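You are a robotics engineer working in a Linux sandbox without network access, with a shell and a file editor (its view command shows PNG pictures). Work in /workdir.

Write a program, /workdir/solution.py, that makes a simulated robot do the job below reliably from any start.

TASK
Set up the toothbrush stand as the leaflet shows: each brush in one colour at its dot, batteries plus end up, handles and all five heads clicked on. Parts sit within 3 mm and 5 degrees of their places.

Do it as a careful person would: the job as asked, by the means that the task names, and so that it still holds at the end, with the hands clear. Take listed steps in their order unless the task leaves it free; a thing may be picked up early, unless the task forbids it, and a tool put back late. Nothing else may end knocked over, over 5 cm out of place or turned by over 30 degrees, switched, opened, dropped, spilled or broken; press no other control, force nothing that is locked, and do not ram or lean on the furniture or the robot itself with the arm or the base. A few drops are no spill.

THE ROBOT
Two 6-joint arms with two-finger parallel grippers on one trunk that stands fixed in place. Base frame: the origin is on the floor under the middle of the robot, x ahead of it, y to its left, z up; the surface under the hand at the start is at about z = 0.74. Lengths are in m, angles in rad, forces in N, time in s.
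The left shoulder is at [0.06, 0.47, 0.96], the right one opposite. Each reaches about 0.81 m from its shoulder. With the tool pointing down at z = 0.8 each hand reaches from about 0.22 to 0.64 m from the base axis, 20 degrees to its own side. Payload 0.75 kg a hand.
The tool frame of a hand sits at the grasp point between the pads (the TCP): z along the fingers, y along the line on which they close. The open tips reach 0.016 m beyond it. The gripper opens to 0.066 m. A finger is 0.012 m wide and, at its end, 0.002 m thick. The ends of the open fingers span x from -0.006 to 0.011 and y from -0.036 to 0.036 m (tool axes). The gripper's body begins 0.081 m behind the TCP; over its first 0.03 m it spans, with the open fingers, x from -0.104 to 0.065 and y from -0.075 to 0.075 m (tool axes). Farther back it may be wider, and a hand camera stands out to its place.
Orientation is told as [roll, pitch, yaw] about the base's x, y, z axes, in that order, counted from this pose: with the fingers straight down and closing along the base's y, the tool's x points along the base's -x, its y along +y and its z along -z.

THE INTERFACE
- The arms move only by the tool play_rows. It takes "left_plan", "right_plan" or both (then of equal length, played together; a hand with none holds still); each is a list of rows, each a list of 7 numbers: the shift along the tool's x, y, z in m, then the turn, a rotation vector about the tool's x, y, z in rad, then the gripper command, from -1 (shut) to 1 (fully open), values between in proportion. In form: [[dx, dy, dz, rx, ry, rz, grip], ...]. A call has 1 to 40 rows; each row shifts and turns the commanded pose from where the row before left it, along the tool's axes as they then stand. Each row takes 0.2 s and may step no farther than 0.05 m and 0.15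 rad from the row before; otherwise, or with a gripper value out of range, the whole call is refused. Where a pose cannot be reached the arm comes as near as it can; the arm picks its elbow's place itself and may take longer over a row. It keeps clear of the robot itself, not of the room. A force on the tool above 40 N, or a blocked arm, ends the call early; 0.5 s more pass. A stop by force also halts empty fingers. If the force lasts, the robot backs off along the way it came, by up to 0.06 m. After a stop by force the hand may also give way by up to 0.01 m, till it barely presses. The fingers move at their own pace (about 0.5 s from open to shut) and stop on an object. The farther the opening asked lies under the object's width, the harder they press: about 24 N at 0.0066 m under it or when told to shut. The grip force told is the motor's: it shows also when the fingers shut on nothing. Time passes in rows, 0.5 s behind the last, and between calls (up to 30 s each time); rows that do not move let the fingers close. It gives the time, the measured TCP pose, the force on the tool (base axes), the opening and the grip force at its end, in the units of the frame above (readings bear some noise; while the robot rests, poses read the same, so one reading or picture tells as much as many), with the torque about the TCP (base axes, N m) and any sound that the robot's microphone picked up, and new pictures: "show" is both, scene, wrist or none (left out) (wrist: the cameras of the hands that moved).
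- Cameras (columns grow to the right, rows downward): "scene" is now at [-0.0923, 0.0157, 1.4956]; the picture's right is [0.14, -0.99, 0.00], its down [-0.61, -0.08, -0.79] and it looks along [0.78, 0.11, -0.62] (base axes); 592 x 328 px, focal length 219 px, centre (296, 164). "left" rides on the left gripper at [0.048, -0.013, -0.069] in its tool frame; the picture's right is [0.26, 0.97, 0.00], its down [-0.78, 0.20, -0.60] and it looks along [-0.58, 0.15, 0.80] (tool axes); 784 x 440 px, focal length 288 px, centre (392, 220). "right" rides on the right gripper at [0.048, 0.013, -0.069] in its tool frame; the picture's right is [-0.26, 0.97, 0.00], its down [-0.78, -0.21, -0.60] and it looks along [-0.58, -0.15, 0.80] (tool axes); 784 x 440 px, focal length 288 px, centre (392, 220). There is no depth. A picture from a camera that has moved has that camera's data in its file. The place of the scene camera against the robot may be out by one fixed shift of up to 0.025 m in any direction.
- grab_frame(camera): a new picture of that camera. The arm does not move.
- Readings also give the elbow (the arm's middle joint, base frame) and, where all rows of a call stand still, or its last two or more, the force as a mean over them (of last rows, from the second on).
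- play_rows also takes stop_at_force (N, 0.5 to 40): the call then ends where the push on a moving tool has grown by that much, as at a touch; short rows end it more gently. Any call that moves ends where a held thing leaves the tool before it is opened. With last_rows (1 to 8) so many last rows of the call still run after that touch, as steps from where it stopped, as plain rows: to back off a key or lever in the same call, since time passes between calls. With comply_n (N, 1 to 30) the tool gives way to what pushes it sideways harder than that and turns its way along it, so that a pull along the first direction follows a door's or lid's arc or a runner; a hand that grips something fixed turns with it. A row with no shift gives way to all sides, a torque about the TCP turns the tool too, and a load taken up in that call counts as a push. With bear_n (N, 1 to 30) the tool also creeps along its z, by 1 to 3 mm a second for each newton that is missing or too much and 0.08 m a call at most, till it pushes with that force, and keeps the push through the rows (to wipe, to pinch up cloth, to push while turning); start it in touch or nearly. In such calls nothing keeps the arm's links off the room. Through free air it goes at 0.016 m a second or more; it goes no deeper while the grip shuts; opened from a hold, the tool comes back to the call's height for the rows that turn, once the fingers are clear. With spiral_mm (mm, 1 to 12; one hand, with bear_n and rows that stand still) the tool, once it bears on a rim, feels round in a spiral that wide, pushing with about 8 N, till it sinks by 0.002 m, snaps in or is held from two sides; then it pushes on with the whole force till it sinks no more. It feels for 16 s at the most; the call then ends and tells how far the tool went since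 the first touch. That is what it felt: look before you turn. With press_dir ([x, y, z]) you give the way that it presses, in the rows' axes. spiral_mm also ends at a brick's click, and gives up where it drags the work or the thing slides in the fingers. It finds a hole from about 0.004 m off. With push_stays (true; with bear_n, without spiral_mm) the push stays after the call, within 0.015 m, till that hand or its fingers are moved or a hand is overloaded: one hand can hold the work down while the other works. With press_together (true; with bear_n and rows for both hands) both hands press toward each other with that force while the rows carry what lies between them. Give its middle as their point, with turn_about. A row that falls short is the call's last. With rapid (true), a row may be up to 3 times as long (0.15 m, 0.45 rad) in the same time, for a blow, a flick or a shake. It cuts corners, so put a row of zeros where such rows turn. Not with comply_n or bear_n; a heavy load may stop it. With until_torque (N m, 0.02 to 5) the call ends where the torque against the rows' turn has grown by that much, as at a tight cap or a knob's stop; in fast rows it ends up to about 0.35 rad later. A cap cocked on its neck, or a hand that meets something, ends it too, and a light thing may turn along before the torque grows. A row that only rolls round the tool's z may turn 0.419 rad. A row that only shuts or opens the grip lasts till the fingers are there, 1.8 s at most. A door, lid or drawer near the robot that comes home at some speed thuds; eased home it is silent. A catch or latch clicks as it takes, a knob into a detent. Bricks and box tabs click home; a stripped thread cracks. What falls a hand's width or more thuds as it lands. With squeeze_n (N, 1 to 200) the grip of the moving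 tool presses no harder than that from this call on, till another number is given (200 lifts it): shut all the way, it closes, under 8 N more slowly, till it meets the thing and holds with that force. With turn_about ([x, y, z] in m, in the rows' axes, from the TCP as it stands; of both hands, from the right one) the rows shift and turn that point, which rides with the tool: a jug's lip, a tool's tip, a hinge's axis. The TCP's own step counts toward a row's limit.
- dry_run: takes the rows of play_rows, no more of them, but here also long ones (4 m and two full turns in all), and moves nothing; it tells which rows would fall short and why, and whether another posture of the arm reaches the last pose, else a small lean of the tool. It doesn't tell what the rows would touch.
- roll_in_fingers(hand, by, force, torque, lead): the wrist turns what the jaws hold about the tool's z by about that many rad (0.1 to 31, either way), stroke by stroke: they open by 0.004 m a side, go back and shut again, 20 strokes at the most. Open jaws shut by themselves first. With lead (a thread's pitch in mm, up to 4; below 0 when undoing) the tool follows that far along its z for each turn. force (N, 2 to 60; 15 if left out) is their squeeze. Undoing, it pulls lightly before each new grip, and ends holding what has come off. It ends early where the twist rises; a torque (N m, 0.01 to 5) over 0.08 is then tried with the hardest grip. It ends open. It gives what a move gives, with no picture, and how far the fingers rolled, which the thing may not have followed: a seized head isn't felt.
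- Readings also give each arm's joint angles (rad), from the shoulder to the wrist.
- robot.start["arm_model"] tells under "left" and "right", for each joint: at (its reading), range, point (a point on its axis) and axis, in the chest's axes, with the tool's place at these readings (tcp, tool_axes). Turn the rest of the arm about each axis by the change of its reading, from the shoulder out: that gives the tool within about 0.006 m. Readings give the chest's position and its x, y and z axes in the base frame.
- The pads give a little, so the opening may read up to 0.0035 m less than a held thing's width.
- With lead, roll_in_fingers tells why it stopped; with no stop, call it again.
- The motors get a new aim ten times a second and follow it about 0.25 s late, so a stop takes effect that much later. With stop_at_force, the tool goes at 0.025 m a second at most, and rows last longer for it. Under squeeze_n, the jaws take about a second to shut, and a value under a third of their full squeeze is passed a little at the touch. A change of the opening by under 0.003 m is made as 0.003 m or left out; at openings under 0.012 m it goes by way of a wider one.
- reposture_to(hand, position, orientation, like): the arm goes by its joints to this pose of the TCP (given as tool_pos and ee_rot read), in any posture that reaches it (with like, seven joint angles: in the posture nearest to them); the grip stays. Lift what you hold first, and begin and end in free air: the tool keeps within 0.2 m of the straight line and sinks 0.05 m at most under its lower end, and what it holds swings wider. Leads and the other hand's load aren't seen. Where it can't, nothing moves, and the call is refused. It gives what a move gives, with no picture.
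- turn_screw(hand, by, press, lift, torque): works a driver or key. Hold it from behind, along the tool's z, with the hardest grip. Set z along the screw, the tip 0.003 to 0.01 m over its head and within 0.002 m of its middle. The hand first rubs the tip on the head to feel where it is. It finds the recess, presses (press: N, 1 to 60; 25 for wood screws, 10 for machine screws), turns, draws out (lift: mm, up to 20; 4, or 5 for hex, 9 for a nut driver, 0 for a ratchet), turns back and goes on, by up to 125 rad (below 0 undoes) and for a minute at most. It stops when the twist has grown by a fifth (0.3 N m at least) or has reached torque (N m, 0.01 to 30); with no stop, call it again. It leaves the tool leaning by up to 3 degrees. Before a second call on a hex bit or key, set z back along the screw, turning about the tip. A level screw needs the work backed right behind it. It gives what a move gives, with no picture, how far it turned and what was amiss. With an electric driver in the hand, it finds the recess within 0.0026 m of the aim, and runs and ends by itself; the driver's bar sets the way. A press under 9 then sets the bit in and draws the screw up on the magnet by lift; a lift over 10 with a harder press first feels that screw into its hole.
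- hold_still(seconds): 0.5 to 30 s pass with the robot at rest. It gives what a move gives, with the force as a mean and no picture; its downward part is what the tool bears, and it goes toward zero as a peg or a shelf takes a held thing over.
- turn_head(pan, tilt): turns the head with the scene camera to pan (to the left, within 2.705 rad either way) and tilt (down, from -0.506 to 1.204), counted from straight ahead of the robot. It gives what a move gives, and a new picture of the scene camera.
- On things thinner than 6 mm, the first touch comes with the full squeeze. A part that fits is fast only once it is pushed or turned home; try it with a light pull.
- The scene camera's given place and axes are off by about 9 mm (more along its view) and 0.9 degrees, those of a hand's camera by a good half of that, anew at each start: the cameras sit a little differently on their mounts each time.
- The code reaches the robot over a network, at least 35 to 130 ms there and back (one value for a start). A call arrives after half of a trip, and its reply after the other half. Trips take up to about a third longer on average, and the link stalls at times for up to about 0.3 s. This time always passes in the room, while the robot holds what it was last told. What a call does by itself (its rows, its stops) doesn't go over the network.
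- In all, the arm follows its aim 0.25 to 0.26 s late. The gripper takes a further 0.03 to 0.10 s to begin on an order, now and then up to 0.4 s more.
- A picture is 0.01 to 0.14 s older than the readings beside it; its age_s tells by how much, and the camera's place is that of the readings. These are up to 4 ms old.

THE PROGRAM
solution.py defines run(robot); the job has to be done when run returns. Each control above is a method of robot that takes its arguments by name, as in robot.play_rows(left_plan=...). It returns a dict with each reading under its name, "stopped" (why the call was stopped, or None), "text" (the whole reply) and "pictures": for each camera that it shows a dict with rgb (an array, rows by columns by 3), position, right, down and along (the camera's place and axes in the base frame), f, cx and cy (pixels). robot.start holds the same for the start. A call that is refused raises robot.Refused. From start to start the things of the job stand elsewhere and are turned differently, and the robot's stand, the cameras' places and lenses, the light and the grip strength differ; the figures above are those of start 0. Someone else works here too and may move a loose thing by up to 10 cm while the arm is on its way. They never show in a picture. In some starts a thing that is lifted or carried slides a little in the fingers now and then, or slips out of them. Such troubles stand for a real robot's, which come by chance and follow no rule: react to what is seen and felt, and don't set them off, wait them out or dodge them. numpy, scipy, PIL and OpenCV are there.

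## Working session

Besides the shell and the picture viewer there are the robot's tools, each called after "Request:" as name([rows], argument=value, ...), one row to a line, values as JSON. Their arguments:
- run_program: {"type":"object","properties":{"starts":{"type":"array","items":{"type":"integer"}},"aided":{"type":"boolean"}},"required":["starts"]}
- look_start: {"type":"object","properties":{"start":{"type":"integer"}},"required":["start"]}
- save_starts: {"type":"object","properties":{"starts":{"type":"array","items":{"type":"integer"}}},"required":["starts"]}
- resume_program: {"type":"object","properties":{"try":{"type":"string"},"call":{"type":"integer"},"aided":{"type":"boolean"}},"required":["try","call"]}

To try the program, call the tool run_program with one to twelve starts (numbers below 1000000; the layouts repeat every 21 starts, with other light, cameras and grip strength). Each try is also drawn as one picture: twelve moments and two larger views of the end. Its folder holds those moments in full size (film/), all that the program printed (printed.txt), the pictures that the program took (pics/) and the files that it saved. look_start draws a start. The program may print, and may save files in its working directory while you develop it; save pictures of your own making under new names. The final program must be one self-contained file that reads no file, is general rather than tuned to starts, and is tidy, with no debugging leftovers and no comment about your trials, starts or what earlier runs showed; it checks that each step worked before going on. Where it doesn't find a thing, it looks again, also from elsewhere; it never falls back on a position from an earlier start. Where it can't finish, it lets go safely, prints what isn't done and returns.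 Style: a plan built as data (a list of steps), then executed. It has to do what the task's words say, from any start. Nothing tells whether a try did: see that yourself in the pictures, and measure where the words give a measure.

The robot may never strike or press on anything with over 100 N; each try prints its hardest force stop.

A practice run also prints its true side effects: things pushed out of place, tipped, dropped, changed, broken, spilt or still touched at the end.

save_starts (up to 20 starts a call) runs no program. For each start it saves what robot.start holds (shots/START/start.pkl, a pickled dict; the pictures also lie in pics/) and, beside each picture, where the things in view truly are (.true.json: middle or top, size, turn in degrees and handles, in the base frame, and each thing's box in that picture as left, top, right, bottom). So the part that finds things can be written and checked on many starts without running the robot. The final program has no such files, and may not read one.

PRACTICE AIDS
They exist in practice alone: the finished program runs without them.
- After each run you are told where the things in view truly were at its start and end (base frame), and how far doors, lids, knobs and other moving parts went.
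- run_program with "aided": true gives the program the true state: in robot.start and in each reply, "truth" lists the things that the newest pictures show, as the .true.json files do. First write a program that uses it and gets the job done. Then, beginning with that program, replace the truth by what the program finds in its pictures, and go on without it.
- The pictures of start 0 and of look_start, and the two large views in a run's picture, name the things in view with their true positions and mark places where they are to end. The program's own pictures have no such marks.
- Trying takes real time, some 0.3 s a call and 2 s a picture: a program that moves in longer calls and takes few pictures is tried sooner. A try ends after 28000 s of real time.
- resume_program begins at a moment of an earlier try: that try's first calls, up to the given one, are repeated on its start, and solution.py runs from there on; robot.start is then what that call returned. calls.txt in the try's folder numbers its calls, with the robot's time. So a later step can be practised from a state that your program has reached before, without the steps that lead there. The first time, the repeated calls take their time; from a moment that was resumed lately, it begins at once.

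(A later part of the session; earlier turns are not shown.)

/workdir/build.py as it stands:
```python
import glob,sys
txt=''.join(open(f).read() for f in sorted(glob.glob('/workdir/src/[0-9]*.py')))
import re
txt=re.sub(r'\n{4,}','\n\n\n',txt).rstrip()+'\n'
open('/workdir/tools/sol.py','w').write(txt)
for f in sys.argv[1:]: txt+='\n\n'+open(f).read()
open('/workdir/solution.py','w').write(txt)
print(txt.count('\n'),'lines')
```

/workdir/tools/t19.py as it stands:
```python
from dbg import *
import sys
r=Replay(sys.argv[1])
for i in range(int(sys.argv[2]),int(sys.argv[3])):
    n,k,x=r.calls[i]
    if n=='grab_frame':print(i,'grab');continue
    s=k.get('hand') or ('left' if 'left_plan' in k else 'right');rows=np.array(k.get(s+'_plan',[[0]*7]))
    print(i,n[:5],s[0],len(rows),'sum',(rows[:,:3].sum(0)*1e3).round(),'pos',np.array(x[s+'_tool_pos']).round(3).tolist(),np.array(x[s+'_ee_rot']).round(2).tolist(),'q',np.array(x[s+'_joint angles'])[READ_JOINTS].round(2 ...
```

```bash
cd /workdir/tools; python ../build.py x_log.py; ls ../shots | tr '\n' ' '; (timeout 560 python t18.py 0 1 2 3 4 5 6 7 8 9 > /tmp/a.txt 2>&1 &  timeout 560 python t18.py 10 11 12 13 14 15 16 17 18 19 > /tmp/b.txt 2>&1; wait); cat /tmp/a.txt /tmp/b.txt | cut -c1-420
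```

```text
2794 lines
0 1 10 11 12 13 14 15 16 17 18 19 2 3 4 5 6 7 8 9 0 yaw -89 drag2 to [  0.52  -0.09 -91.61] swept [] 16s 
     case/green:L48@-58w26=3.0 handle/green:L16@79w24=0.5+R16@32w24=0.0 tube/tube:R16@68w26=0.6+L24@-92w10=0.1 20s
1 yaw 166 drag2 to [  0.37   0.03 208.03] swept [] 12s 
     case/green:L-15@152w26=2.8 hood/hood:R24@79w56=2.1+R40@118w40=1.1 tube/tube:R0@180w10=1.1+L0@-152w10=1.0 17s
2 yaw -91 drag3 to [   0.36    0.03 -146.03] swept ['tube'] 18s aside tube L24@180w10=0.1 
     case:unknown 23s
3 yaw -147 drag1 to [   0.36   -0.05 -141.51] swept [] 15s aside pink handle L16@158w24=0.0 
     case/pink:L56@-74w26=3.6 battery/green:L48@-7w14=2.5 tube/tube:R16@180w10=0.0+L32@-74w26=0.8 19s
4 yaw -174 drag2 to [   0.38    0.12 -205.49] swept [] 17s 
     head/hood:R16@158w13=0.0+L16@42w13=0.1 head/hood:R16@158w13=0.0+L24@-93w13=0.4 cup/cup:R40@101w56=2.4+L16@177w56=0.0 28s
5 yaw -176 drag2 to [   0.37   -0.05 -152.49] swept [] 10s 
     tube/tube:R16@180w10=0.0+L32@-85w26=0.8 14s
6 yaw 168 drag1 to [  0.39  -0.05 166.69] swept [] 18s 
     tube/tube:R16@180w10=0.2+R32@99w26=1.0 23s
7 yaw 179 drag2 to [  0.38   0.01 208.34] swept [] 16s 
     hood/hood:R40@112w56=3.2+R40@118w40=1.1 tube/tube:R32@112w26=0.9+L24@-84w26=1.8 21s
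8 yaw -3 drag1 to [0.4  0.04 6.81] swept [] 17s 
     head/hood:R16@158w13=0.0+L24@-106w13=0.2 head/hood:R24@86w10=3.9 tube/tube:R32@180w10=0.2+R0@7w10=1.1 23s
9 yaw -146 drag2 to [   0.37    0.03 -151.45] swept [] 19s 
     head/blue:R40@40w10=3.5 tube/tube:R8@-0w10=0.7+L0@-151w10=0.6 cup/cup:R56@107w57=6.0 24s
10 yaw 132 drag2 to [  0.37  -0.07 146.04] swept [] 21s 
     hood/hood:R32@56w40=2.8 26s
11 yaw -128 drag0 to [   0.41   -0.01 -128.  ] swept [] 1s 
     battery/green:L32@-15w14=2.6 tube/tube:R24@68w26=1.8+L0@-128w10=0.3 cup/cup:R48@86w56=4.7 7s
12 yaw 176 drag1 to [  0.4  -0.1 173.1] swept [] 16s 
     case/blue:L48@-52w26=2.6 tube/tube:R40@-0w10=1.1+R32@106w26=1.5 cup/cup:R56@90w57=6.2+R16@139w56=0.0 21s
13 yaw -4 drag1 to [ 0.4   0.04 16.52] swept [] 17s 
     head/hood:R24@90w10=1.7+L16@-96w13=0.1 24s
14 yaw -93 drag1 to [   0.43   -0.03 -116.88] swept ['hood'] 16s aside hood R16@-90w40=0.0 
     19s
15 yaw 119 drag1 to [  0.43   0.04 125.31] swept [] 19s 
     head/hood:R16@158w13=0.0+L24@-122w13=0.4 tube/tube:R32@-158w26=0.8+R32@103w26=0.8 25s
16 yaw 180 drag2 to [  0.4   -0.03 209.08] swept [] 13s 
     head/blue:R16@112w13=0.1+L24@-38w13=0.2 hood/hood:R40@112w56=3.3+R32@-61w40=1.1 tube/tube:R16@180w10=0.0+L32@-83w26=0.8 24s
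17 yaw 15 drag1 to [ 0.4   0.04 15.  ] swept [] 16s 
     head/hood:R16@158w13=0.0+L24@-75w10=1.5 hood/hood:R48@68w56=4.5+L48@-75w40=0.9 cup/cup:R16@124w56=0.0+L24@-8w56=0.3 25s
18 yaw 38 drag1 to [ 0.37 -0.08 40.5 ] swept [] 18s 
     handle/blue:L16@146w24=0.0+R16@164w24=0.0 23s
19 yaw -89 drag1 to [  0.43  -0.02 -96.08] swept [] 18s 
     21s
```

```bash
cd /workdir; cat src/65_eyes.py
```

```text
# ---------------------------------------------------------- finding things

ROUND = ("case", "battery", "ring", "cup")
SLIM = ("battery", "handle", "head")
RESTING = doubt((6, 6, 2), (0.4, 0.4, 12))
# Height of the patch of colour by which a part is first noticed.
PATCH_HEIGHT = {"battery": 35 * MM, "handle": 12 * MM, "tube": 68 * MM, "head": 30 * MM}
AROUND = np.array([X, Y, -X, -Y]) * 7 * MM


def patch_of(part):
    return Z * PATCH_HEIGHT.get(part.kind, part.shape.middle[2])


def resting_poses(part, fallen):
    """Poses about the origin in which a part can rest: upright, or else fallen over."""
    if not fallen:
        yaws = [0] if part.kind in ROUND else range(0, 360 if part.kind != "hood" else 180, 30)
        return [level(0, 0, 0, yaw * DEG) for yaw in yaws]
    rolls = {"hood": (0, 90), "head": (90, 180, 270), "handle": (0, 90, 180, 270)}
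    poses, skin = [], part.shape.skin - part.shape.middle
    for roll in rolls.get(part.kind, (0,)):
        leans = [turn(X * pitch * DEG) @ turn(Z * roll * DEG) for pitch in range(80, 101)]
        lean = max(leans, key=lambda rotation: (skin @ rotation[2]).min())
        poses += [frame(rotation=turn(Z * yaw * DEG) @ lean) for yaw in range(0, 360, 20)]
    poses.append(frame(rotation=turn(X * np.pi)))
    return [shifted(pose, -Z * (part.shape.skin @ pose[2, :3]).min()) for pose in poses]


class Eyes:
    """Keeps the workplace's map true to the pictures."""

    def __init__(self, place):
        self.place = place
        self.calibration = Calibration(place.hands)

    def first_glance(self):
        """Places stand and leaflet roughly, from the head's camera."""
        place = self.place
        picture = place.robot.turn_head(pan=0.0, tilt=0.8)["pictures"]["scene"]
        axes = np.array([picture["right"], picture["down"], picture["along"]]).T
        view = View(picture, frame(picture["position"], Rotation.from_matrix(axes).as_matrix()),
                    np.ones(3) * WHITE)
        ground = Ground((0.1, 0.9), (-0.55, 0.6), 0.008)
        white = ground.evidence([view], "white", TABLE + 0.02)
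        _, x, y, yaw = ground.best_place([(white, slab_pattern(STAND, 0.035))],
                                         np.arange(0, 180, 4) * DEG, 0.24)
        place.stand.pose = level(x, y, TABLE, yaw)
        self.find_leaflet([view])

    def find_leaflet(self, views):
        def foot_line(points):
            across, back = np.abs(points[..., 0]), points[..., 1]
            return ((across < 0.21) * (np.abs(back - 0.07) < 0.07) * 1.0
                    - (across < 0.21) * (np.abs(back + 0.02) < 0.02) * 2.0
                    - (np.abs(across - 0.27) < 0.04) * (np.abs(back) < 0.03))

        ground = Ground((0.45, 1.15), (-0.7, 0.8), 0.008)
        white = ground.evidence(views, "white", TABLE)
        white[self.place.stand.distance(ground.at(TABLE)) < 0.035] = -1
        _, x, y, yaw = ground.best_place([(white, foot_line)], np.arange(-135, -44, 3) * DEG, 0.32)
        self.place.leaflet.pose = level(x, y, TABLE, yaw)

    def spot_stand(self, view, shift, swing, flips=(0,)):
        """Fits the stand in a view, within about a shift and a swing of where it was."""
        stand, top = self.place.stand, TABLE + STAND_TOP * MM
        ground = Ground(*(stand.pose[:2, 3:] + np.array([-1, 1]) * (shift + 0.22)), 0.004)
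        layers = [(ground.evidence([view], "white", top), slab_pattern(STAND))] * 3
        layers += [(np.maximum(ground.evidence([view], colour, top), 0),
                    spot_pattern(SOCKET_X[colour] * MM, -29 * MM, 6 * MM)) for colour in COLOURS]
        yaws = yaw_of(stand.pose) + np.arange(-swing, swing + DEG, 3 * DEG)
        fits = []
        for flip in flips:
            _, x, y, yaw = ground.best_place(layers, yaws + flip, 0.22)
            fits += [fit(stand.at(level(x, y, TABLE, yaw)), [view], doubt(20, 4), reach,
                         self.place.things(stand)) for reach in (12, 24)]
        fits = [found for found in fits if found.match > 0.6 and found.agreeing(COLOURS) > 0.6]
        return max(fits, key=lambda found: found.match, default=None)

    @staticmethod
    def balance(view, pose):
        """Takes the stand's top for the camera's white."""
        points = carry(pose, np.array([(x, y, STAND_TOP) for x in range(-180, 181, 3)
                                       for y in range(-39, 40, 3)]) * MM)
        rgb = sample(view.raw, view.pixels(points[view.shows(points)])).astype(float)
        lit = rgb[(rgb.max(1) < CLIPPED) & (rgb.min(1) > 0.45 * np.median(rgb))]
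        if len(lit) > 60:
            tint = np.median(lit / lit.mean(1, keepdims=True), axis=0)
            brightness = np.percentile((rgb / tint).max(1), 70)
            view.hand.white += 0.5 * (tint * brightness - view.hand.white)

    def calibrate(self):
        """Looks at the stand from many postures of both arms; gives the views."""
        place, calibration, views = self.place, self.calibration, []
        for hand in place.hands:
            tools = place.viewpoints(hand, place.stand.middle, (0.23, 0.28, 0.33))
            tools = list(calibration.telling(hand, tools, place.stand.middle, 10))
            while tools:
                nearest = np.abs(hand.arm.joints(np.array(tools)) - hand.joints).max(1).argmin()
                views.append(place.look_from(hand, tools.pop(nearest)))
                found = self.spot_stand(views[-1], 0.05, 12 * DEG, (0, np.pi))
                if found:
                    if not calibration.places:
                        calibration.new_place(found.pose)
                    calibration.add(views[-1], found)
                    self.balance(views[-1], found.pose)
                    place.stand.pose = calibration.place
            calibration.note_fingers(hand, [view for view in views if view.hand is hand])
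        if len(calibration.sightings) < 6:
            raise Trouble("the stand was not found")
        for reach in (14, 7, 4):
            calibration.solve()
            place.stand.pose, calibration.sightings = calibration.place, []
            views = [view.hand.view(view.picture, view.reading, view.opening) for view in views]
            for view in views:
                found = fit(place.stand, [view], doubt(reach / 2, reach / 12), reach)
                if found.match > 0.6:
                    calibration.note(view, found)
        calibration.solve()
        place.stand.pose = calibration.place
        return [view.hand.view(view.picture, view.reading, view.opening) for view in views]

    def views_of(self, thing, views, count=3):
        """The views that show a thing best."""
        others = self.place.things(thing)
        near = [view for view in views if view.shows(thing.middle[None])[0]]

        def cost(view):
            end_on = angle_between(view.eye - thing.middle, thing.pose[:3, 2]) < 20 * DEG
            return length(view.eye - thing.middle) * (1 + (end_on and thing.kind in SLIM))

        return sorted(sorted(near, key=cost)[:2 * count], key=lambda view: cost(view)
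                      / (0.05 + Outline(view, thing, others).share))[:count]

    def confirm(self, thing, views, prior=RESTING):
        """Fits a thing to its best views; gives how well they bear it out, and its pose."""
        near, things = self.views_of(thing, views), self.place.things()
        if not near:
            return 0, thing.pose
        pose = fit(thing, near, prior, 8, things).pose
        fits = [fit(thing.at(pose), [view], doubt(2.5, 1), 5, things) for view in near]
        merits = [found.merit(thing) for found in fits]
        counts = np.array([found.count for found in fits])
        return merits @ counts / (counts.sum() + 10), pose

    def table(self, cell, around=None, radius=0.17):
        """A map of what the hands can reach, or of the part of it around a point."""
        ground = Ground((0.18, 0.85), (-0.72, 0.8), cell)
        ground.open = np.min([length(ground.xy - hand.arm.shoulder[:2])
                              for hand in self.place.hands], axis=0) < 0.82
        if around is not None:
            ground.open &= length(ground.xy - around[:2]) < radius
        if self.place.leaflet.pose is not None:
            across, back, _ = localise(self.place.leaflet.pose, ground.at(TABLE)).transpose(2, 0, 1)
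            ground.open &= (back < 0.01) | (np.abs(across) > 0.2)
        return ground

    def chart_table(self, views):
        """Notes the rectangle of the table's top."""
        ground = Ground((0.1, 0.7), (-0.9, 0.95), 0.01)
        top = ground.evidence(views, "table", TABLE) > 0.3
        top = cv2.morphologyEx(top.astype(np.uint8), cv2.MORPH_OPEN, disc(2))
        _, labels, stats, _ = cv2.connectedComponentsWithStats(
            cv2.morphologyEx(top, cv2.MORPH_CLOSE, disc(3)))
        top = labels == 1 + stats[1:, 4].argmax()
        self.table_top = cv2.convexHull(ground.xy[top].astype(np.float32))

    def on_table(self, ground):
        return np.array([[cv2.pointPolygonTest(self.table_top, point, True) > 0.05
                          for point in row] for row in ground.xy.tolist()])

    def refind_stand(self):
        """Finds the stand after it was slid, with both cameras."""
        place, calibration, fresh = self.place, self.calibration, True
        for hand in sorted(place.hands, key=lambda hand: hand.parked):
            tools = place.viewpoints(hand, place.stand.middle, (0.22, 0.27))
            for tool in calibration.telling(hand, tools, place.stand.middle, 2):
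                view = place.look_from(hand, tool)
                found = self.spot_stand(view, 0.05, (30 if fresh else 6) * DEG)
                if found:
                    if fresh:
                        calibration.new_place(found.pose)
                    calibration.add(view, found)
                    place.put(place.stand, calibration.place)
                    fresh = False
        if fresh:
            raise Trouble("the stand was not found")

    def finds(self, thing, where):
        """Looks for a thing that is not where it was: nearby first, then everywhere."""
        thing.carrier = thing.seat = None
        self.place.put(thing, None)
        return self.survey([], [thing], where) or self.survey([], [thing])

    def search(self, thing, where):
        if thing is self.place.stand:
            self.refind_stand()
        elif not self.finds(thing, where):
            raise DeadEnd(f"the {thing.name} was not found")

    def find_board(self, board, seats, views, around):
        """Finds a board by its wood and its filled seats, and the coloured parts in those."""
        place, ground = self.place, self.table(0.004, around, 0.26)
        wood = ground.evidence(views, "wood", TABLE + board.shape.height) * ground.open
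        for other in place.things(board):
            wood[other.distance(ground.at(TABLE + 0.01)) < 0] = -1
        parts = [part for part in place.parts if part.carrier is board]
        fresh = [part for part in parts if part.seat is None]

        def spots(points):
            away = np.min([length(points[..., :2] - seat[:2, 3]) for seat in seats], axis=0)
            return (away < 0.028) * 0.25 - (away < 0.012) * 1.25

        layers = [(wood, slab_pattern(board.shape))] * 2 + [(wood, spots)] * bool(fresh)
        score, x, y, yaw = ground.best_place(layers, np.arange(0, 360, 3) * DEG, 0.15)
        if score < 0.3:
            return

        def sign(part, pose):
            return evidence(views, part.colour, carry(pose, patch_of(part) + AROUND)).sum()

        def signs(pose):
            return sum(max(sign(part, pose @ seat) for seat in
                           (seats if part in fresh else [part.seat])) for part in parts)

        pose = max((level(x, y, TABLE, yaw + quarter * np.pi / 2) for quarter in
                    range(0, 4, 1 if board is place.handle_board else 2)), key=signs)
        place.put(board, self.confirm(board.at(pose), views, doubt((3, 3, 1), (0.2, 0.2, 2)))[1])
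        for part in fresh:
            seat = max(seats, key=lambda seat: sign(part, board.pose @ seat))
            part.merit = self.confirm(part.at(board.pose @ seat), views,
                                      doubt((4, 4, 1), (0.2, 0.2, 2)))[0]
            if part.merit > 0.25:
                part.seat, part.pose = seat, board.pose @ seat

    def floor(self, points):
        """Height of the table, or of a board or the stand, under points."""
        heights = np.full(points.shape[:-1], TABLE)
        for thing in self.place.things():
            if thing.kind in ("board", "stand"):
                heights[thing.distance(points * [1, 1, 0] + Z * (TABLE + MM)) < 0] += thing.shape.height
        return heights

    def hunches(self, colour, height, views, around):
        """Unexplained points, at a height over the floor, that show a colour from all sides."""
        if around is not None:
            yield around
        ground = self.table(0.004, around)
        points = ground.at(self.floor(ground.at(TABLE)) + height)
        signs = np.full(ground.open.shape, -1, np.float32)
        views = [copy.copy(view) for view in views]
        for view in views:
            known = np.zeros_like(view.free)
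            for thing in self.place.things():
                if thing.colour == colour or colour == "grey" and thing.kind not in ("board", "cup"):
                    view.hull(carry(thing.pose, thing.shape.skin), known)
            view.free = view.free & (1 - cv2.dilate(known, disc(4)))
        signs[ground.open] = evidence(views, colour, points[ground.open])
        likely = signs > -0.6
        for thing in self.place.things():
            signs[likely] -= 2 * (thing.distance(points[likely]) < 0.005)
        signs = cv2.GaussianBlur(np.maximum(signs, -1), (0, 0), 1)
        for _ in range(4):
            peak = np.unravel_index(signs.argmax(), signs.shape)
            if signs[peak] < -0.5:
                return
            away = length(points - points[peak])
            weights = np.maximum(signs - signs[peak] + 0.3, 0) * (away < 0.04)
            yield np.tensordot(weights, points, 2) / weights.sum()
            signs[away < 0.025] = -1

    def find_part(self, part, views, around=None):
        """Looks for a part, upright or fallen, wherever its colour shows."""
        best, things = (0.33 if part.kind == "battery" else 0.42, None), self.place.things()
        for fallen in (False, True):
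            poses = resting_poses(part, fallen)
            prior = doubt((8, 8, 2), (3, 3, 15)) if fallen else RESTING
            for point in self.hunches(part.colour, carry(poses[0], patch_of(part))[2], views, around):
                guesses = [part.at(shifted(pose, (point - carry(pose, patch_of(part))) * [1, 1, 0]
                                           + Z * self.floor(point))) for pose in poses]
                near = self.views_of(guesses[0], views, 2)
                fits = [fit(guess, near, prior, 8, things) for guess in guesses if near]
                for rough in sorted(fits, key=lambda found: -found.match)[:3]:
                    merit, pose = self.confirm(part.at(rough.pose), views, prior)
                    merit -= 0.12 * (1 - pose[2, 2])
                    if merit > best[0] and all(thing.distance(part.at(pose).middle) > 0
                                               for thing in things):
                        best = (merit, pose)
                if best[0] > 0.62:
                    break
            if best[0] > 0.62:
                break
        part.merit, part.pose = best
        if part.pose is not None:
            part.carrier = None
        if part.kind == "tube" and part.pose is not None:
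            self.read_tube(part, views)

    def read_tube(self, tube, views):
        """Turns the tube's pose so that its print lies on the front."""
        print_area = np.array([(x, -9, z) for x in range(-6, 7) for z in range(52, 72)]) * MM
        sides = []
        for pose in (tube.pose, tube.pose @ level(0, 0, 0, np.pi)):
            points, inks = carry(pose, print_area), []
            for view in views:
                if (angle_between(view.eye - tube.middle, -pose[:3, 1]) < 65 * DEG
                        and length(view.eye - tube.middle) < 0.45 and view.shows(points).all()
                        and not hidden(points[::37], view.eye, self.place.things(tube)).any()):
                    rgb = view.colours(view.pixels(points))
                    inks.append(np.std(rgb[:, 1] / (rgb[:, 0] + 0.02)))
            sides.append((np.median(inks) if inks else 0.045, pose))
        tube.inks = [side[0] for side in sides]
        tube.pose = max(sides, key=lambda side: side[0])[1]

    def interpret(self, views, wanted, around, last_round):
        """Finds what it can of the wanted things."""
        place = self.place
        for board, seats in ((place.handle_board, HANDLE_HOLES), (place.peg_board, RING_POSTS)):
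            if any(thing.pose is None and board in (thing, thing.carrier) for thing in wanted):
                self.find_board(board, seats, views, around)
        for part in wanted:
            if part.pose is None and part in place.parts and (last_round or not part.carrier):
                self.find_part(part, views, around)

    def survey(self, views, wanted, around=None):
        """Looks over the table, more closely each round, till the wanted things are found."""
        place, views = self.place, list(views)
        grid = Ground((0.27, 0.82), (-0.66, 0.76), 0.03).xy.reshape(-1, 2)
        cells = np.c_[grid, np.full(len(grid), TABLE + 0.03)]
        cells = cells[np.min([length(grid - hand.arm.shoulder[:2]) for hand in place.hands], 0) < 0.8]
        if around is not None:
            cells = cells[length(cells[:, :2] - around[:2]) < 0.16]
        spots = cells[np.all(np.round(cells[:, :2] / 0.03) % (4 if around is None else 2) == 0, 1)]

        def seen(view, limit):
            return (view.shows(cells) & (length(cells - view.eye) < limit)
                    & ~hidden(cells, view.eye, place.things()))

        for limit, times in ((0.42, 1), (0.36, 2), (0.30, 3)):
            options = []
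            for hand in place.hands:
                probe = copy.copy(hand.open_view)
                for spot in spots:
                    for tool in place.viewpoints(hand, spot, [limit - 0.1], swings=(-50, 0, 50)):
                        probe.pose = tool @ hand.mount
                        options.append((hand, tool, seen(probe, limit)))
            count = sum(seen(view, limit).astype(int) for view in views) + np.zeros(len(cells))
            chosen = []
            while options:
                gains = [(shown & (count < times)).sum() for _, _, shown in options]
                if max(gains) < 4:
                    break
                chosen.append(options.pop(int(np.argmax(gains))))
                count += chosen[-1][2]
            for hand, tool, _ in sorted(chosen, key=lambda o: (o[0].parked, o[0].side, o[1][1, 3])):
                views.append(place.look_from(hand, tool))
            if around is None:
                self.find_leaflet(views)
                self.chart_table(views)
            self.interpret(views[::-1], wanted, around, times == 3)
            if all(thing.pose is not None for thing in wanted):
                return True
        return False
```

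Request:
run_program(starts=[62,72,65,75,70,66,80,67])

```text
start 62: the program ran to its end; ended at 2286 s after 1211 calls; force stops 8, the hardest at 46 N; side effects: none; picture: runs/030_start62/film.png
truly, at the start (base frame, m): toothbrush stand middle [0.496, 0.187, 0.759], turned -92.0 degrees; blue battery case middle [0.59, 0.655, 0.762], turned 86.0 degrees; battery middle [0.746, 0.434, 0.765], turned 68.0 degrees; pink battery case middle [0.665, 0.204, 0.762], turned -174.0 degrees; battery middle [0.576, 0.331, 0.765], turned -116.0 degrees; pink marker ring middle [0.483, -0.113, 0.764], turned 87.0 degrees; green battery case middle [0.409, 0.553, 0.762], turned 56.0 degrees; battery middle [0.397, 0.407, 0.765], turned -104.0 degrees; green marker ring middle [0.48, -0.169, 0.764], turned 87.0 degrees; dust hood middle [0.722, -0.123, 0.782], turned -103.0 degrees; rinsing cup middle [0.663, 0.009, 0.781], turned 80.0 degrees; toothpaste tube middle [0.335, 0.232, 0.801], turned -9.0 degrees; blue brush handle middle [0.604, 0.47, 0.8], turned -85.0 degrees; pink brush handle middle [0.594, 0.582, 0.8], turned -85.0 degrees; green brush handle middle [0.599, 0.526, 0.8], turned -85.0 degrees; brush head middle [0.538, -0.092, 0.788], turned -93.0 degrees
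truly, at the end (base frame, m): toothbrush stand middle [0.345, -0.179, 0.759], turned -107.0 degrees; blue battery case middle [0.375, -0.083, 0.772], turned -18.0 degrees; battery middle [0.342, -0.189, 0.783], turned -66.0 degrees; pink battery case middle [0.358, -0.136, 0.772], turned -132.0 degrees; green battery case middle [0.342, -0.189, 0.772], turned -42.0 degrees; green marker ring middle [0.434, -0.269, 0.751], turned -3.0 degrees; dust hood middle [0.722, -0.123, 0.782], turned -103.0 degrees; rinsing cup middle [0.663, 0.009, 0.781], turned 80.0 degrees; toothpaste tube middle [0.218, 0.084, 0.801], turned -135.0 degrees; blue brush handle middle [0.375, -0.083, 0.84], turned -104.0 degrees; pink brush handle middle [0.358, -0.136, 0.84], turned -104.0 degrees; green brush handle middle [0.435, -0.237, 0.753], turned -173.0 degrees; brush head middle [0.532, -0.095, 0.788], turned -93.0 degrees; brush head middle [0.403, -0.252, 0.747], turned -171.0 degrees; brush head middle [0.433, -0.31, 0.75], turned -169.0 degrees; brush head middle [0.357, -0.135, 0.912], turned -105.0 degrees
Not done: head at the hood socket: the right hand was stopped: stopped in row 4 (right hand): the arm was blocked; the commanded pose is now the measured one
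Not done: head at the hood socket: the right hand was stopped: stopped in row 4 (right hand): the force on the tool passed its limit at 42 N (the readings are from after the stop); the commanded pose is now the measured one
Not done: hood at the hood socket: no way to bring the hood to its place
Not done: tube at the tube socket: the stand was not found
Not done: cup at the cup socket: no way to bring the cup to its place
END call 1211 t2286 cpu201  9<blue ring has slid too far in the finger> 15<head has slid too far in the fingers><right hand was stopped: stopped in row 4><right hand was stopped: stopped in row 3><right hand was stopped: stopped in row 3><right hand was stopped: stopped in row 3><right hand was stopped: stopped in row 4> 16<right hand was stopped: stopped in row 4><right hand was stopped: stopped in row 5><right hand was stopped: stopped in row 4><right hand was stopped: stopped in row 4><right hand was stopped: stopped in row 4><right hand was stopped: stopped in row 4> 17<right hand was stopped: stopped in row 1><right hand was stopped: stopped in row 1><right hand was stopped: stopped in row 8><ay to bring the hood to its place> 18<stand is not where it was><stand was not found><stand is not where it was><stand was not found><stand is not where it was><stand was not found> 19<ay to bring the cup to its place>

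start 72: the program ran to its end; ended at 2075 s after 1119 calls; force stops 0; side effects: none; picture: runs/030_start72/film.png
truly, at the start (base frame, m): toothbrush stand middle [0.449, 0.206, 0.759], turned -146.0 degrees; blue battery case middle [0.67, 0.622, 0.762], turned -133.0 degrees; battery middle [0.429, 0.694, 0.765], turned -136.0 degrees; blue marker ring middle [0.521, -0.194, 0.764], turned 96.0 degrees; pink battery case middle [0.649, 0.416, 0.762], turned -50.0 degrees; battery middle [0.689, 0.477, 0.765], turned 155.0 degrees; pink marker ring middle [0.51, -0.083, 0.764], turned 96.0 degrees; green battery case middle [0.395, 0.45, 0.762], turned -46.0 degrees; battery middle [0.666, 0.206, 0.765], turned -161.0 degrees; green marker ring middle [0.515, -0.138, 0.764], turned 96.0 degrees; dust hood middle [0.314, -0.118, 0.782], turned 109.0 degrees; rinsing cup middle [0.699, -0.059, 0.781], turned -164.0 degrees; toothpaste tube middle [0.437, -0.014, 0.801], turned 99.0 degrees; blue brush handle middle [0.587, 0.471, 0.8], turned -88.0 degrees; pink brush handle middle [0.583, 0.583, 0.8], turned -88.0 degrees; green brush handle middle [0.585, 0.527, 0.8], turned -88.0 degrees
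truly, at the end (base frame, m): toothbrush stand middle [0.389, 0.015, 0.759], turned -151.0 degrees; blue marker ring middle [0.477, 0.063, 0.872], turned 73.0 degrees; pink marker ring middle [0.429, 0.036, 0.872], turned 79.0 degrees; green marker ring middle [0.381, 0.01, 0.872], turned 74.0 degrees; dust hood middle [0.326, -0.019, 0.804], turned -151.0 degrees; rinsing cup middle [0.714, 0.018, 0.781], turned -164.0 degrees; toothpaste tube middle [0.528, 0.09, 0.817], turned -154.0 degrees; blue brush handle middle [0.477, 0.063, 0.84], turned -152.0 degrees; pink brush handle middle [0.429, 0.036, 0.84], turned -152.0 degrees; green brush handle middle [0.381, 0.01, 0.84], turned -151.0 degrees; brush head middle [0.38, 0.011, 0.912], turned -151.0 degrees; brush head middle [0.428, 0.038, 0.912], turned -152.0 degrees; brush head middle [0.476, 0.064, 0.912], turned -152.0 degrees; handle board middle [0.527, 0.525, 0.749], turned -88.0 degrees
Not done: cup at the cup socket: no way to bring the cup to its place
END call 1119 t2075 cpu201  16a 19<cup is not where it was><ay to bring the cup to its place>

start 65: the program ran to its end; ended at 49 s after 31 calls; force stops 0; side effects: none; picture: runs/030_start65/film.png
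truly, at the start (base frame, m): toothbrush stand middle [0.533, 0.236, 0.759], turned -91.0 degrees; blue battery case middle [0.7, 0.397, 0.762], turned 162.0 degrees; battery middle [0.487, 0.656, 0.765], turned 27.0 degrees; blue marker ring middle [0.392, -0.198, 0.764], turned 93.0 degrees; pink battery case middle [0.416, 0.373, 0.762], turned 43.0 degrees; battery middle [0.666, 0.231, 0.765], turned -161.0 degrees; pink marker ring middle [0.386, -0.086, 0.764], turned 93.0 degrees; green battery case middle [0.644, 0.514, 0.762], turned 78.0 degrees; battery middle [0.66, 0.186, 0.765], turned -25.0 degrees; green marker ring middle [0.389, -0.142, 0.764], turned 93.0 degrees; dust hood middle [0.569, -0.011, 0.782], turned -142.0 degrees; rinsing cup middle [0.325, 0.228, 0.781], turned -55.0 degrees; toothpaste tube middle [0.47, 0.001, 0.801], turned 95.0 degrees; blue brush handle middle [0.557, 0.473, 0.8], turned -89.0 degrees; pink brush handle middle [0.556, 0.585, 0.8], turned -89.0 degrees; green brush handle middle [0.557, 0.529, 0.8], turned -89.0 degrees
truly, at the end (base frame, m): toothbrush stand middle [0.533, 0.236, 0.759], turned -91.0 degrees; blue battery case middle [0.7, 0.397, 0.762], turned 162.0 degrees; battery middle [0.487, 0.656, 0.765], turned 27.0 degrees; blue marker ring middle [0.392, -0.198, 0.764], turned 93.0 degrees; pink battery case middle [0.416, 0.373, 0.762], turned 43.0 degrees; battery middle [0.666, 0.231, 0.765], turned -161.0 degrees; pink marker ring middle [0.386, -0.086, 0.764], turned 93.0 degrees; green battery case middle [0.644, 0.514, 0.762], turned 78.0 degrees; battery middle [0.66, 0.186, 0.765], turned -25.0 degrees; green marker ring middle [0.389, -0.142, 0.764], turned 93.0 degrees; dust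 hood middle [0.569, -0.011, 0.782], turned -142.0 degrees; rinsing cup middle [0.325, 0.228, 0.781], turned -55.0 degrees; toothpaste tube middle [0.47, 0.001, 0.801], turned 95.0 degrees; blue brush handle middle [0.557, 0.473, 0.8], turned -89.0 degrees; pink brush handle middle [0.556, 0.585, 0.8], turned -89.0 degrees; green brush handle middle [0.557, 0.529, 0.8], turned -89.0 degrees
Not done: the rest of the job: the left hand was sent out of its reach
END call 31 t48 cpu5

start 75: the program ran to its end; ended at 2542 s after 1388 calls; force stops 0; side effects: none; picture: runs/030_start75/film.png
truly, at the start (base frame, m): toothbrush stand middle [0.489, -0.046, 0.759], turned 176.0 degrees; blue battery case middle [0.555, 0.276, 0.762], turned 172.0 degrees; battery middle [0.281, 0.088, 0.765], turned -14.0 degrees; blue marker ring middle [0.384, -0.367, 0.764], turned 68.0 degrees; pink battery case middle [0.381, 0.144, 0.762], turned -53.0 degrees; battery middle [0.662, 0.141, 0.765], turned 179.0 degrees; pink marker ring middle [0.427, -0.264, 0.764], turned 68.0 degrees; green battery case middle [0.662, 0.293, 0.762], turned 162.0 degrees; battery middle [0.393, 0.239, 0.765], turned 76.0 degrees; green marker ring middle [0.406, -0.315, 0.764], turned 68.0 degrees; dust hood middle [0.584, -0.396, 0.782], turned 72.0 degrees; rinsing cup middle [0.792, -0.273, 0.781], turned 51.0 degrees; toothpaste tube middle [0.695, -0.167, 0.801], turned -176.0 degrees; blue brush handle middle [0.598, 0.324, 0.8], turned -85.0 degrees; pink brush handle middle [0.588, 0.436, 0.8], turned -85.0 degrees; green brush handle middle [0.593, 0.38, 0.8], turned -85.0 degrees
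truly, at the end (base frame, m): toothbrush stand middle [0.405, -0.1, 0.759], turned 173.0 degrees; blue battery case middle [0.505, -0.113, 0.772], turned 171.0 degrees; pink battery case middle [0.45, -0.105, 0.772], turned -176.0 degrees; pink marker ring middle [0.45, -0.105, 0.872], turned 23.0 degrees; green battery case middle [0.395, -0.098, 0.772], turned -146.0 degrees; green marker ring middle [0.395, -0.098, 0.872], turned 27.0 degrees; dust hood middle [0.334, -0.09, 0.804], turned 172.0 degrees; rinsing cup middle [0.26, -0.081, 0.801], turned -140.0 degrees; toothpaste tube middle [0.561, -0.119, 0.817], turned 169.0 degrees; blue brush handle middle [0.505, -0.113, 0.84], turned 172.0 degrees; pink brush handle middle [0.45, -0.105, 0.84], turned 172.0 degrees; green brush handle middle [0.395, -0.098, 0.84], turned 174.0 degrees; brush head middle [0.396, -0.096, 0.912], turned 172.0 degrees; brush head middle [0.45, -0.103, 0.912], turned 173.0 degrees; brush head middle [0.505, -0.111, 0.912], turned 173.0 degrees; peg board middle [0.431, -0.326, 0.752], turned -113.0 degrees
END call 1388 t2542 cpu224  2<fingers did not get round the green case>aad 4aa 9a 17a 19<cup is not where it was>

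start 70: the program ran to its end; ended at 2608 s after 1305 calls; force stops 0; side effects: none; picture: runs/030_start70/film.png
truly, at the start (base frame, m): toothbrush stand middle [0.563, 0.098, 0.759], turned 179.0 degrees; blue battery case middle [0.674, 0.247, 0.762], turned 105.0 degrees; battery middle [0.48, 0.533, 0.765], turned -81.0 degrees; pink battery case middle [0.61, 0.23, 0.762], turned 56.0 degrees; battery middle [0.626, 0.42, 0.765], turned 149.0 degrees; pink marker ring middle [0.445, -0.27, 0.764], turned 115.0 degrees; green battery case middle [0.488, 0.188, 0.762], turned 9.0 degrees; battery middle [0.566, 0.549, 0.765], turned 86.0 degrees; dust hood middle [0.686, -0.308, 0.782], turned -159.0 degrees; rinsing cup middle [0.689, -0.124, 0.781], turned -84.0 degrees; toothpaste tube middle [0.526, -0.007, 0.801], turned -70.0 degrees; blue brush handle middle [0.56, 0.338, 0.8], turned -76.0 degrees; pink brush handle middle [0.533, 0.446, 0.8], turned -76.0 degrees; green brush handle middle [0.546, 0.392, 0.8], turned -76.0 degrees; brush head middle [0.484, -0.225, 0.788], turned -65.0 degrees; brush head middle [0.501, -0.261, 0.788], turned -65.0 degrees
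truly, at the end (base frame, m): toothbrush stand middle [0.375, 0.023, 0.759], turned -155.0 degrees; pink battery case middle [0.416, 0.042, 0.772], turned -97.0 degrees; pink marker ring middle [0.417, 0.043, 0.872], turned 91.0 degrees; green battery case middle [0.367, 0.018, 0.772], turned -148.0 degrees; dust hood middle [0.31, -0.008, 0.804], turned 25.0 degrees; rinsing cup middle [0.244, -0.041, 0.801], turned -8.0 degrees; toothpaste tube middle [0.517, 0.09, 0.817], turned -155.0 degrees; blue brush handle middle [0.466, 0.066, 0.84], turned -155.0 degrees; pink brush handle middle [0.416, 0.042, 0.84], turned -155.0 degrees; green brush handle middle [0.367, 0.018, 0.84], turned -154.0 degrees; brush head middle [0.366, 0.02, 0.912], turned -154.0 degrees; brush head middle [0.416, 0.043, 0.912], turned -154.0 degrees; brush head middle [0.465, 0.067, 0.912], turned -154.0 degrees; handle board middle [0.488, 0.378, 0.749], turned -76.0 degrees; peg board middle [0.491, -0.307, 0.752], turned -67.0 degrees
END call 1305 t2608 cpu218  1a 9<blue ring has slid too far in the finger><right hand was sent out of its reach> 11a 17a 19a

start 66: the program ran to its end; ended at 1952 s after 1071 calls; force stops 0; side effects: none; picture: runs/030_start66/film.png
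truly, at the start (base frame, m): toothbrush stand middle [0.466, -0.113, 0.759], turned -147.0 degrees; blue battery case middle [0.343, 0.251, 0.762], turned 175.0 degrees; battery middle [0.664, 0.139, 0.765], turned -43.0 degrees; blue marker ring middle [0.55, -0.527, 0.764], turned 122.0 degrees; pink battery case middle [0.472, 0.4, 0.753], turned -7.0 degrees; battery middle [0.755, 0.246, 0.765], turned -49.0 degrees; pink marker ring middle [0.491, -0.432, 0.764], turned 122.0 degrees; green battery case middle [0.57, 0.091, 0.762], turned -51.0 degrees; battery middle [0.684, -0.202, 0.765], turned 8.0 degrees; green marker ring middle [0.521, -0.48, 0.764], turned 122.0 degrees; dust hood middle [0.764, -0.425, 0.782], turned 106.0 degrees; rinsing cup middle [0.331, -0.434, 0.781], turned -58.0 degrees; toothpaste tube middle [0.606, -0.299, 0.801], turned -19.0 degrees; blue brush handle middle [0.5, 0.207, 0.8], turned -94.0 degrees; pink brush handle middle [0.508, 0.319, 0.8], turned -94.0 degrees; green brush handle middle [0.504, 0.263, 0.8], turned -94.0 degrees
truly, at the end (base frame, m): toothbrush stand middle [0.354, -0.05, 0.759], turned -142.0 degrees; blue battery case middle [0.433, 0.012, 0.772], turned -54.0 degrees; pink battery case middle [0.39, -0.022, 0.772], turned -34.0 degrees; pink marker ring middle [0.39, -0.022, 0.872], turned 63.0 degrees; green battery case middle [0.346, -0.055, 0.772], turned -116.0 degrees; green marker ring middle [0.346, -0.056, 0.872], turned 41.0 degrees; dust hood middle [0.297, -0.094, 0.804], turned -142.0 degrees; rinsing cup middle [0.239, -0.14, 0.801], turned 179.0 degrees; toothpaste tube middle [0.477, 0.047, 0.817], turned -141.0 degrees; blue brush handle middle [0.433, 0.012, 0.84],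 turned -142.0 degrees; pink brush handle middle [0.39, -0.022, 0.84], turned -141.0 degrees; green brush handle middle [0.346, -0.055, 0.84], turned -142.0 degrees; brush head middle [0.345, -0.054, 0.912], turned -141.0 degrees; brush head middle [0.389, -0.021, 0.912], turned -141.0 degrees; brush head middle [0.432, 0.013, 0.912], turned -141.0 degrees; peg board middle [0.539, -0.464, 0.752], turned -58.0 degrees
END call 1071 t1952 cpu182  2<green case is not where it was>

start 80: the program ran to its end; ended at 3054 s after 1517 calls; force stops 0; side effects: none; picture: runs/030_start80/film.png
truly, at the start (base frame, m): toothbrush stand middle [0.476, 0.064, 0.759], turned 15.0 degrees; blue battery case middle [0.663, 0.44, 0.762], turned 19.0 degrees; battery middle [0.638, 0.328, 0.765], turned -121.0 degrees; blue marker ring middle [0.5, -0.226, 0.764], turned 83.0 degrees; pink battery case middle [0.638, 0.212, 0.762], turned -162.0 degrees; battery middle [0.6, 0.29, 0.765], turned 99.0 degrees; pink marker ring middle [0.514, -0.115, 0.764], turned 83.0 degrees; green battery case middle [0.367, 0.314, 0.762], turned -7.0 degrees; battery middle [0.322, 0.322, 0.765], turned -138.0 degrees; green marker ring middle [0.507, -0.17, 0.764], turned 83.0 degrees; dust hood middle [0.723, -0.123, 0.782], turned -29.0 degrees; rinsing cup middle [0.523, -0.351, 0.781], turned 145.0 degrees; toothpaste tube middle [0.352, -0.079, 0.801], turned 64.0 degrees; blue brush handle middle [0.561, 0.398, 0.8], turned -94.0 degrees; pink brush handle middle [0.569, 0.509, 0.8], turned -94.0 degrees; green brush handle middle [0.565, 0.453, 0.8], turned -94.0 degrees
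truly, at the end (base frame, m): toothbrush stand middle [0.4, 0.048, 0.759], turned 17.0 degrees; blue battery case middle [0.305, 0.019, 0.772], turned 37.0 degrees; pink battery case middle [0.357, 0.034, 0.772], turned -136.0 degrees; green battery case middle [0.41, 0.051, 0.772], turned 18.0 degrees; dust hood middle [0.469, 0.068, 0.804], turned -162.0 degrees; rinsing cup middle [0.54, 0.089, 0.801], turned -129.0 degrees; toothpaste tube middle [0.25, 0.001, 0.817], turned 17.0 degrees; blue brush handle middle [0.305, 0.019, 0.84], turned 16.0 degrees; pink brush handle middle [0.357, 0.034, 0.84], turned 17.0 degrees; green brush handle middle [0.41, 0.051, 0.84], turned 16.0 degrees; brush head middle [0.41, 0.049, 0.912], turned 16.0 degrees; brush head middle [0.358, 0.033, 0.912], turned 17.0 degrees; brush head middle [0.305, 0.017, 0.912], turned 17.0 degrees; handle board middle [0.504, 0.457, 0.749], turned -94.0 degrees
END call 1517 t3054 cpu272  5a 11<green ring has slid too far in the finge> 17aaaaaaaa<hood did not go in> 18d 19a

start 67: the program ran to its end; ended at 2449 s after 1270 calls; force stops 0; side effects: none; picture: runs/030_start67/film.png
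truly, at the start (base frame, m): toothbrush stand middle [0.499, 0.173, 0.759], turned -174.0 degrees; blue battery case middle [0.537, 0.369, 0.762], turned 90.0 degrees; battery middle [0.654, 0.368, 0.765], turned -26.0 degrees; blue marker ring middle [0.371, -0.137, 0.764], turned 111.0 degrees; pink battery case middle [0.575, 0.319, 0.762], turned 17.0 degrees; battery middle [0.467, 0.323, 0.765], turned -81.0 degrees; pink marker ring middle [0.331, -0.033, 0.764], turned 111.0 degrees; green battery case middle [0.383, 0.423, 0.762], turned 15.0 degrees; battery middle [0.721, 0.309, 0.765], turned 79.0 degrees; green marker ring middle [0.351, -0.085, 0.764], turned 111.0 degrees; dust hood middle [0.484, -0.238, 0.782], turned -1.0 degrees; rinsing cup middle [0.611, -0.013, 0.781], turned 97.0 degrees; toothpaste tube middle [0.51, -0.103, 0.801], turned 36.0 degrees; blue brush handle middle [0.494, 0.541, 0.8], turned -55.0 degrees; pink brush handle middle [0.429, 0.632, 0.8], turned -55.0 degrees; green brush handle middle [0.462, 0.586, 0.8], turned -55.0 degrees
truly, at the end (base frame, m): toothbrush stand middle [0.388, 0.121, 0.759], turned 144.0 degrees; blue battery case middle [0.469, 0.062, 0.772], turned -113.0 degrees; pink battery case middle [0.425, 0.095, 0.772], turned 159.0 degrees; green battery case middle [0.379, 0.127, 0.772], turned 155.0 degrees; green marker ring middle [0.379, 0.127, 0.872], turned -178.0 degrees; dust hood middle [0.329, 0.162, 0.804], turned -36.0 degrees; rinsing cup middle [0.27, 0.206, 0.801], turned -75.0 degrees; toothpaste tube middle [0.516, 0.029, 0.817], turned 142.0 degrees; blue brush handle middle [0.469, 0.062, 0.84], turned 144.0 degrees; pink brush handle middle [0.425, 0.095, 0.84], turned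 144.0 degrees; green brush handle middle [0.379, 0.127, 0.84], turned 146.0 degrees; brush head middle [0.47, 0.063, 0.912], turned 144.0 degrees; brush head middle [0.425, 0.096, 0.912], turned 144.0 degrees; brush head middle [0.38, 0.128, 0.912], turned 144.0 degrees; handle board middle [0.416, 0.554, 0.749], turned -55.0 degrees
END call 1270 t2449 cpu273  5a 9a 10aa 13a
```

```bash
cd /workdir; cp -r src src_030; cat tools/s.sh; cat runs/030_start65/trace.txt | tail -5; cd tools; python t19.py 030_start65 22 31 | cut -c1-220; tail -12 ../runs/030_start72/trace.txt | cut -c1-200
```

```text
#!/bin/sh
for d in /workdir/runs/$1_*; do echo "== $d"; grep -E "${2:-STEP|TRUE|TROUBLE|AGAIN|drag |DOUBT|NOT H|ENTRY|Not done|END|CAPPED|Error|rror:}" $(ls $d/trace.txt $d/printed.txt 2>/dev/null | tail -1) | sed 's/stand \[.*//; s/  */ /g' | cut -c1-150; done
Not done: the rest of the job: the left hand was sent out of its reach
END call 31 t48 cpu5 
22 play_ l 2 sum [0. 0. 0.] pos [0.162, 0.24, 1.011] [0.02, 0.2, -2.65] q [1.31, -0.33, 2.09, -0.2, 1.41, -1.31] F [0.0, -0.0, -3.0] 66  
23 grab
24 play_ l 11 sum [194.   6.  43.] pos [0.335, 0.328, 0.935] [0.0, -0.62, -2.66] q [0.23, 0.22, 1.84, 0.39, 1.57, -2.53] F [-4.0, 1.0, -1.0] 66  
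25 play_ l 2 sum [0. 0. 0.] pos [0.335, 0.328, 0.935] [0.0, -0.62, -2.66] q [0.23, 0.22, 1.84, 0.39, 1.57, -2.53] F [-3.0, 1.0, -1.0] 66  
26 grab
27 play_ l 11 sum [ -13. -164.   44.] pos [0.192, 0.395, 0.904] [0.03, -0.62, -1.62] q [-0.3, -0.53, 2.75, 0.63, 1.2, -2.23] F [2.0, 0.0, 1.0] 66  
28 play_ l 2 sum [0. 0. 0.] pos [0.192, 0.395, 0.904] [0.03, -0.62, -1.62] q [-0.3, -0.53, 2.75, 0.63, 1.2, -2.23] F [2.0, 1.0, -0.0] 66  
29 grab
30 play_ l 5 sum [ 14. -47. -48.] pos [0.188, 0.402, 0.908] [0.04, -0.61, -1.6] q [-0.36, -0.58, 2.76, 0.62, 1.24, -2.23] F [3.0, 0.0, -0.0] 66  
  [1097]base tube m0.75/0.76 n148 [-0.3  1.4 -0.9] [-0.7 -0.  -0. ]
 sits tube 0.75 0.76 [-0.34  2.21 -0.91]
  [1102]stand stand m0.98/0.98 n33 [-0.2  0.8 -0.7] [-0.  0.  0.]
  [1102]base tube m0.96/0.96 n90 [-0.9  2.6  0.1] [ 0.7  0.2 -1.8]
 SKEW tube -1.8 0.96
MARK 19 1103
STEP cup cup cup [('right', 6.0, 56, 57)] call 1103 t2038 cpu200
  [1107]pre cup m0.05/0.05 n91 [-2.8  3.9  2.5] [-0.1 -0.  -0. ]
TROUBLE Lost('the cup is not where it was') 1108
TROUBLE DeadEnd('no way to bring the cup to its place') 1115
Not done: cup at the cup socket: no way to bring the cup to its place
END call 1119 t2075 cpu201  16a 19<cup is not where it was><ay to bring the cup to its place>
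```

```bash
cd /workdir; grep -n "MARK\|TROUBLE\|STEP\|drag\|found\|SLIPPED\|DETOUR" runs/030_start62/trace.txt | cut -c1-190 | head -80
```

```text
2:drag 1.0 [   0.37    0.01 -105.89] [((146, -34.6), 5), ((146, -34.6), 9)] []
5: dragged 0.0169 [-6.96 -2.87  0.14  1.84  6.43 -5.99] [5.2, 0.9, -8.3]
6: found [0.44 0.15] -105.67045458209874
7:drag 0.6 [  0.39   0.   -95.4 ] [((-128, 0), 9)] []
10: dragged 0.031 [ 3.91  3.88  1.14  5.69  5.19 47.11] [2.9, 10.4, 1.3]
11: found [0.4  0.01] -92.64350083532766
12:drag -0.8 [  0.4    0.01 -92.64] [] []
13:MARK 0 155
14:STEP case blue blue case [('left', 0.5, 8, 26)] call 155 t327 cpu83
39:MARK 1 196
40:STEP case pink pink case [('left', 1.0, 32, 26)] call 196 t404 cpu85
66:MARK 2 231
67:STEP case green green case [('left', 0.5, 8, 26)] call 231 t459 cpu88
92:MARK 3 266
93:STEP battery blue battery [('left', 0.8, 8, 14)] call 266 t525 cpu90
124:MARK 4 311
125:STEP battery pink battery [('left', 0.8, 8, 14)] call 311 t604 cpu94
158:MARK 5 355
159:STEP battery green battery [('left', 1.7, 40, 14)] call 355 t672 cpu97
188:MARK 6 390
189:STEP handle blue blue handle [('left', 0.0, 16, 24)] call 390 t733 cpu100
226:MARK 7 428
227:STEP handle pink pink handle [('left', 0.0, 16, 24)] call 428 t797 cpu104
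264:MARK 8 470
265:STEP handle green green handle [('left', 0.0, 16, 24)] call 470 t877 cpu110
306:MARK 9 512
307:STEP ring blue blue ring [('right', 0.8, 32, 22)] call 512 t952 cpu116
360:TROUBLE Trouble('the blue ring has slid too far in the fingers') 553
363:STEP ring blue blue ring [('right', 7.0, 15, 22), ('left', 4.8, 15, 22)] call 575 t1074 cpu124
372:STEP ring blue blue ring [('left', 5.0, 15, 22)] call 600 t1122 cpu125
428:MARK 10 649
429:STEP ring pink pink ring [('right', 0.3, 24, 22)] call 649 t1207 cpu131
493:MARK 11 700
494:STEP ring green green ring [('right', 0.2, 8, 22)] call 700 t1297 cpu140
558:MARK 12 754
559:STEP head blue head [('right', 0.7, 32, 13)] call 754 t1397 cpu148
613:MARK 13 803
614:STEP head pink head [('right', 0.2, 24, 13)] call 803 t1486 cpu157
668:MARK 14 852
669:STEP head green head [('right', 0.2, 16, 13)] call 852 t1572 cpu166
723:MARK 15 902
724:STEP head hood head [('right', 0.4, 16, 13)] call 902 t1662 cpu175
742:SLIPPED
750:SLIPPED
758:SLIPPED
766:SLIPPED
775:SLIPPED
787:SLIPPED
789:TROUBLE Trouble('the head has slid too far in the fingers') 960
790:TROUBLE Stopped('the right hand was stopped: stopped in row 4 (right hand): the arm was blocked; the commanded pose is now the measured one') 967
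791:TROUBLE Stopped('the right hand was stopped: stopped in row 3 (right hand): the arm was blocked; the commanded pose is now the measured one') 970
792:TROUBLE Stopped('the right hand was stopped: stopped in row 3 (right hand): the arm was blocked; the commanded pose is now the measured one') 973
793:TROUBLE Stopped('the right hand was stopped: stopped in row 3 (right hand): the arm was blocked; the commanded pose is now the measured one') 976
794:TROUBLE Stopped('the right hand was stopped: stopped in row 4 (right hand): the arm was blocked; the commanded pose is now the measured one') 979
795:MARK 16 979
796:TROUBLE Stopped('the right hand was stopped: stopped in row 4 (right hand): the arm was blocked; the commanded pose is now the measured one') 982
797:TROUBLE Stopped('the right hand was stopped: stopped in row 5 (right hand): the force on the tool passed its limit at 40 N (the readings are from after the stop); the commanded pose is n
798:TROUBLE Stopped('the right hand was stopped: stopped in row 4 (right hand): the force on the tool passed its limit at 40 N (the readings are from after the stop); the commanded pose is n
799:TROUBLE Stopped('the right hand was stopped: stopped in row 4 (right hand): the force on the tool passed its limit at 42 N (the readings are from after the stop); the commanded pose is n
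800:TROUBLE Stopped('the right hand was stopped: stopped in row 4 (right hand): the force on the tool passed its limit at 42 N (the readings are from after the stop); the commanded pose is n
801:TROUBLE Stopped('the right hand was stopped: stopped in row 4 (right hand): the force on the tool passed its limit at 42 N (the readings are from after the stop); the commanded pose is n
802:MARK 17 997
803:TROUBLE Stopped('the right hand was stopped: stopped in row 18 (right hand): the force on the tool passed its limit at 46 N (the readings are from after the stop); the commanded pose is 
807:TROUBLE Stopped('the right hand was stopped: stopped in row 15 (right hand): the force on the tool passed its limit at 40 N (the readings are from after the stop); the commanded pose is 
811:TROUBLE Stopped('the right hand was stopped: stopped in row 8 (right hand): the force on the tool passed its limit at 46 N (the readings are from after the stop); the commanded pose is n
816:TROUBLE DeadEnd('no way to bring the hood to its place') 1036
817:MARK 18 1036
820:STEP tube tube tube [('left', 0.0, 16, 10)] call 1039 t1925 cpu188
832:TROUBLE Lost('the stand is not where it was') 1058
835: DETOUR 12 4.8
836: DETOUR 12 0.2
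837:TROUBLE Trouble('the stand was not found') 1091
840:STEP tube tube tube [('left', 0.9, 24, 10)] call 1098 t2046 cpu192
850:TROUBLE Lost('the stand is not where it was') 1115
853: DETOUR 12 4.8
854: DETOUR 12 0.2
855:TROUBLE Trouble('the stand was not found') 1149
858:STEP tube tube tube [('left', 1.3, 56, 10)] call 1156 t2166 cpu196
870:TROUBLE Lost('the stand is not where it was') 1177
873: DETOUR 12 4.4
```

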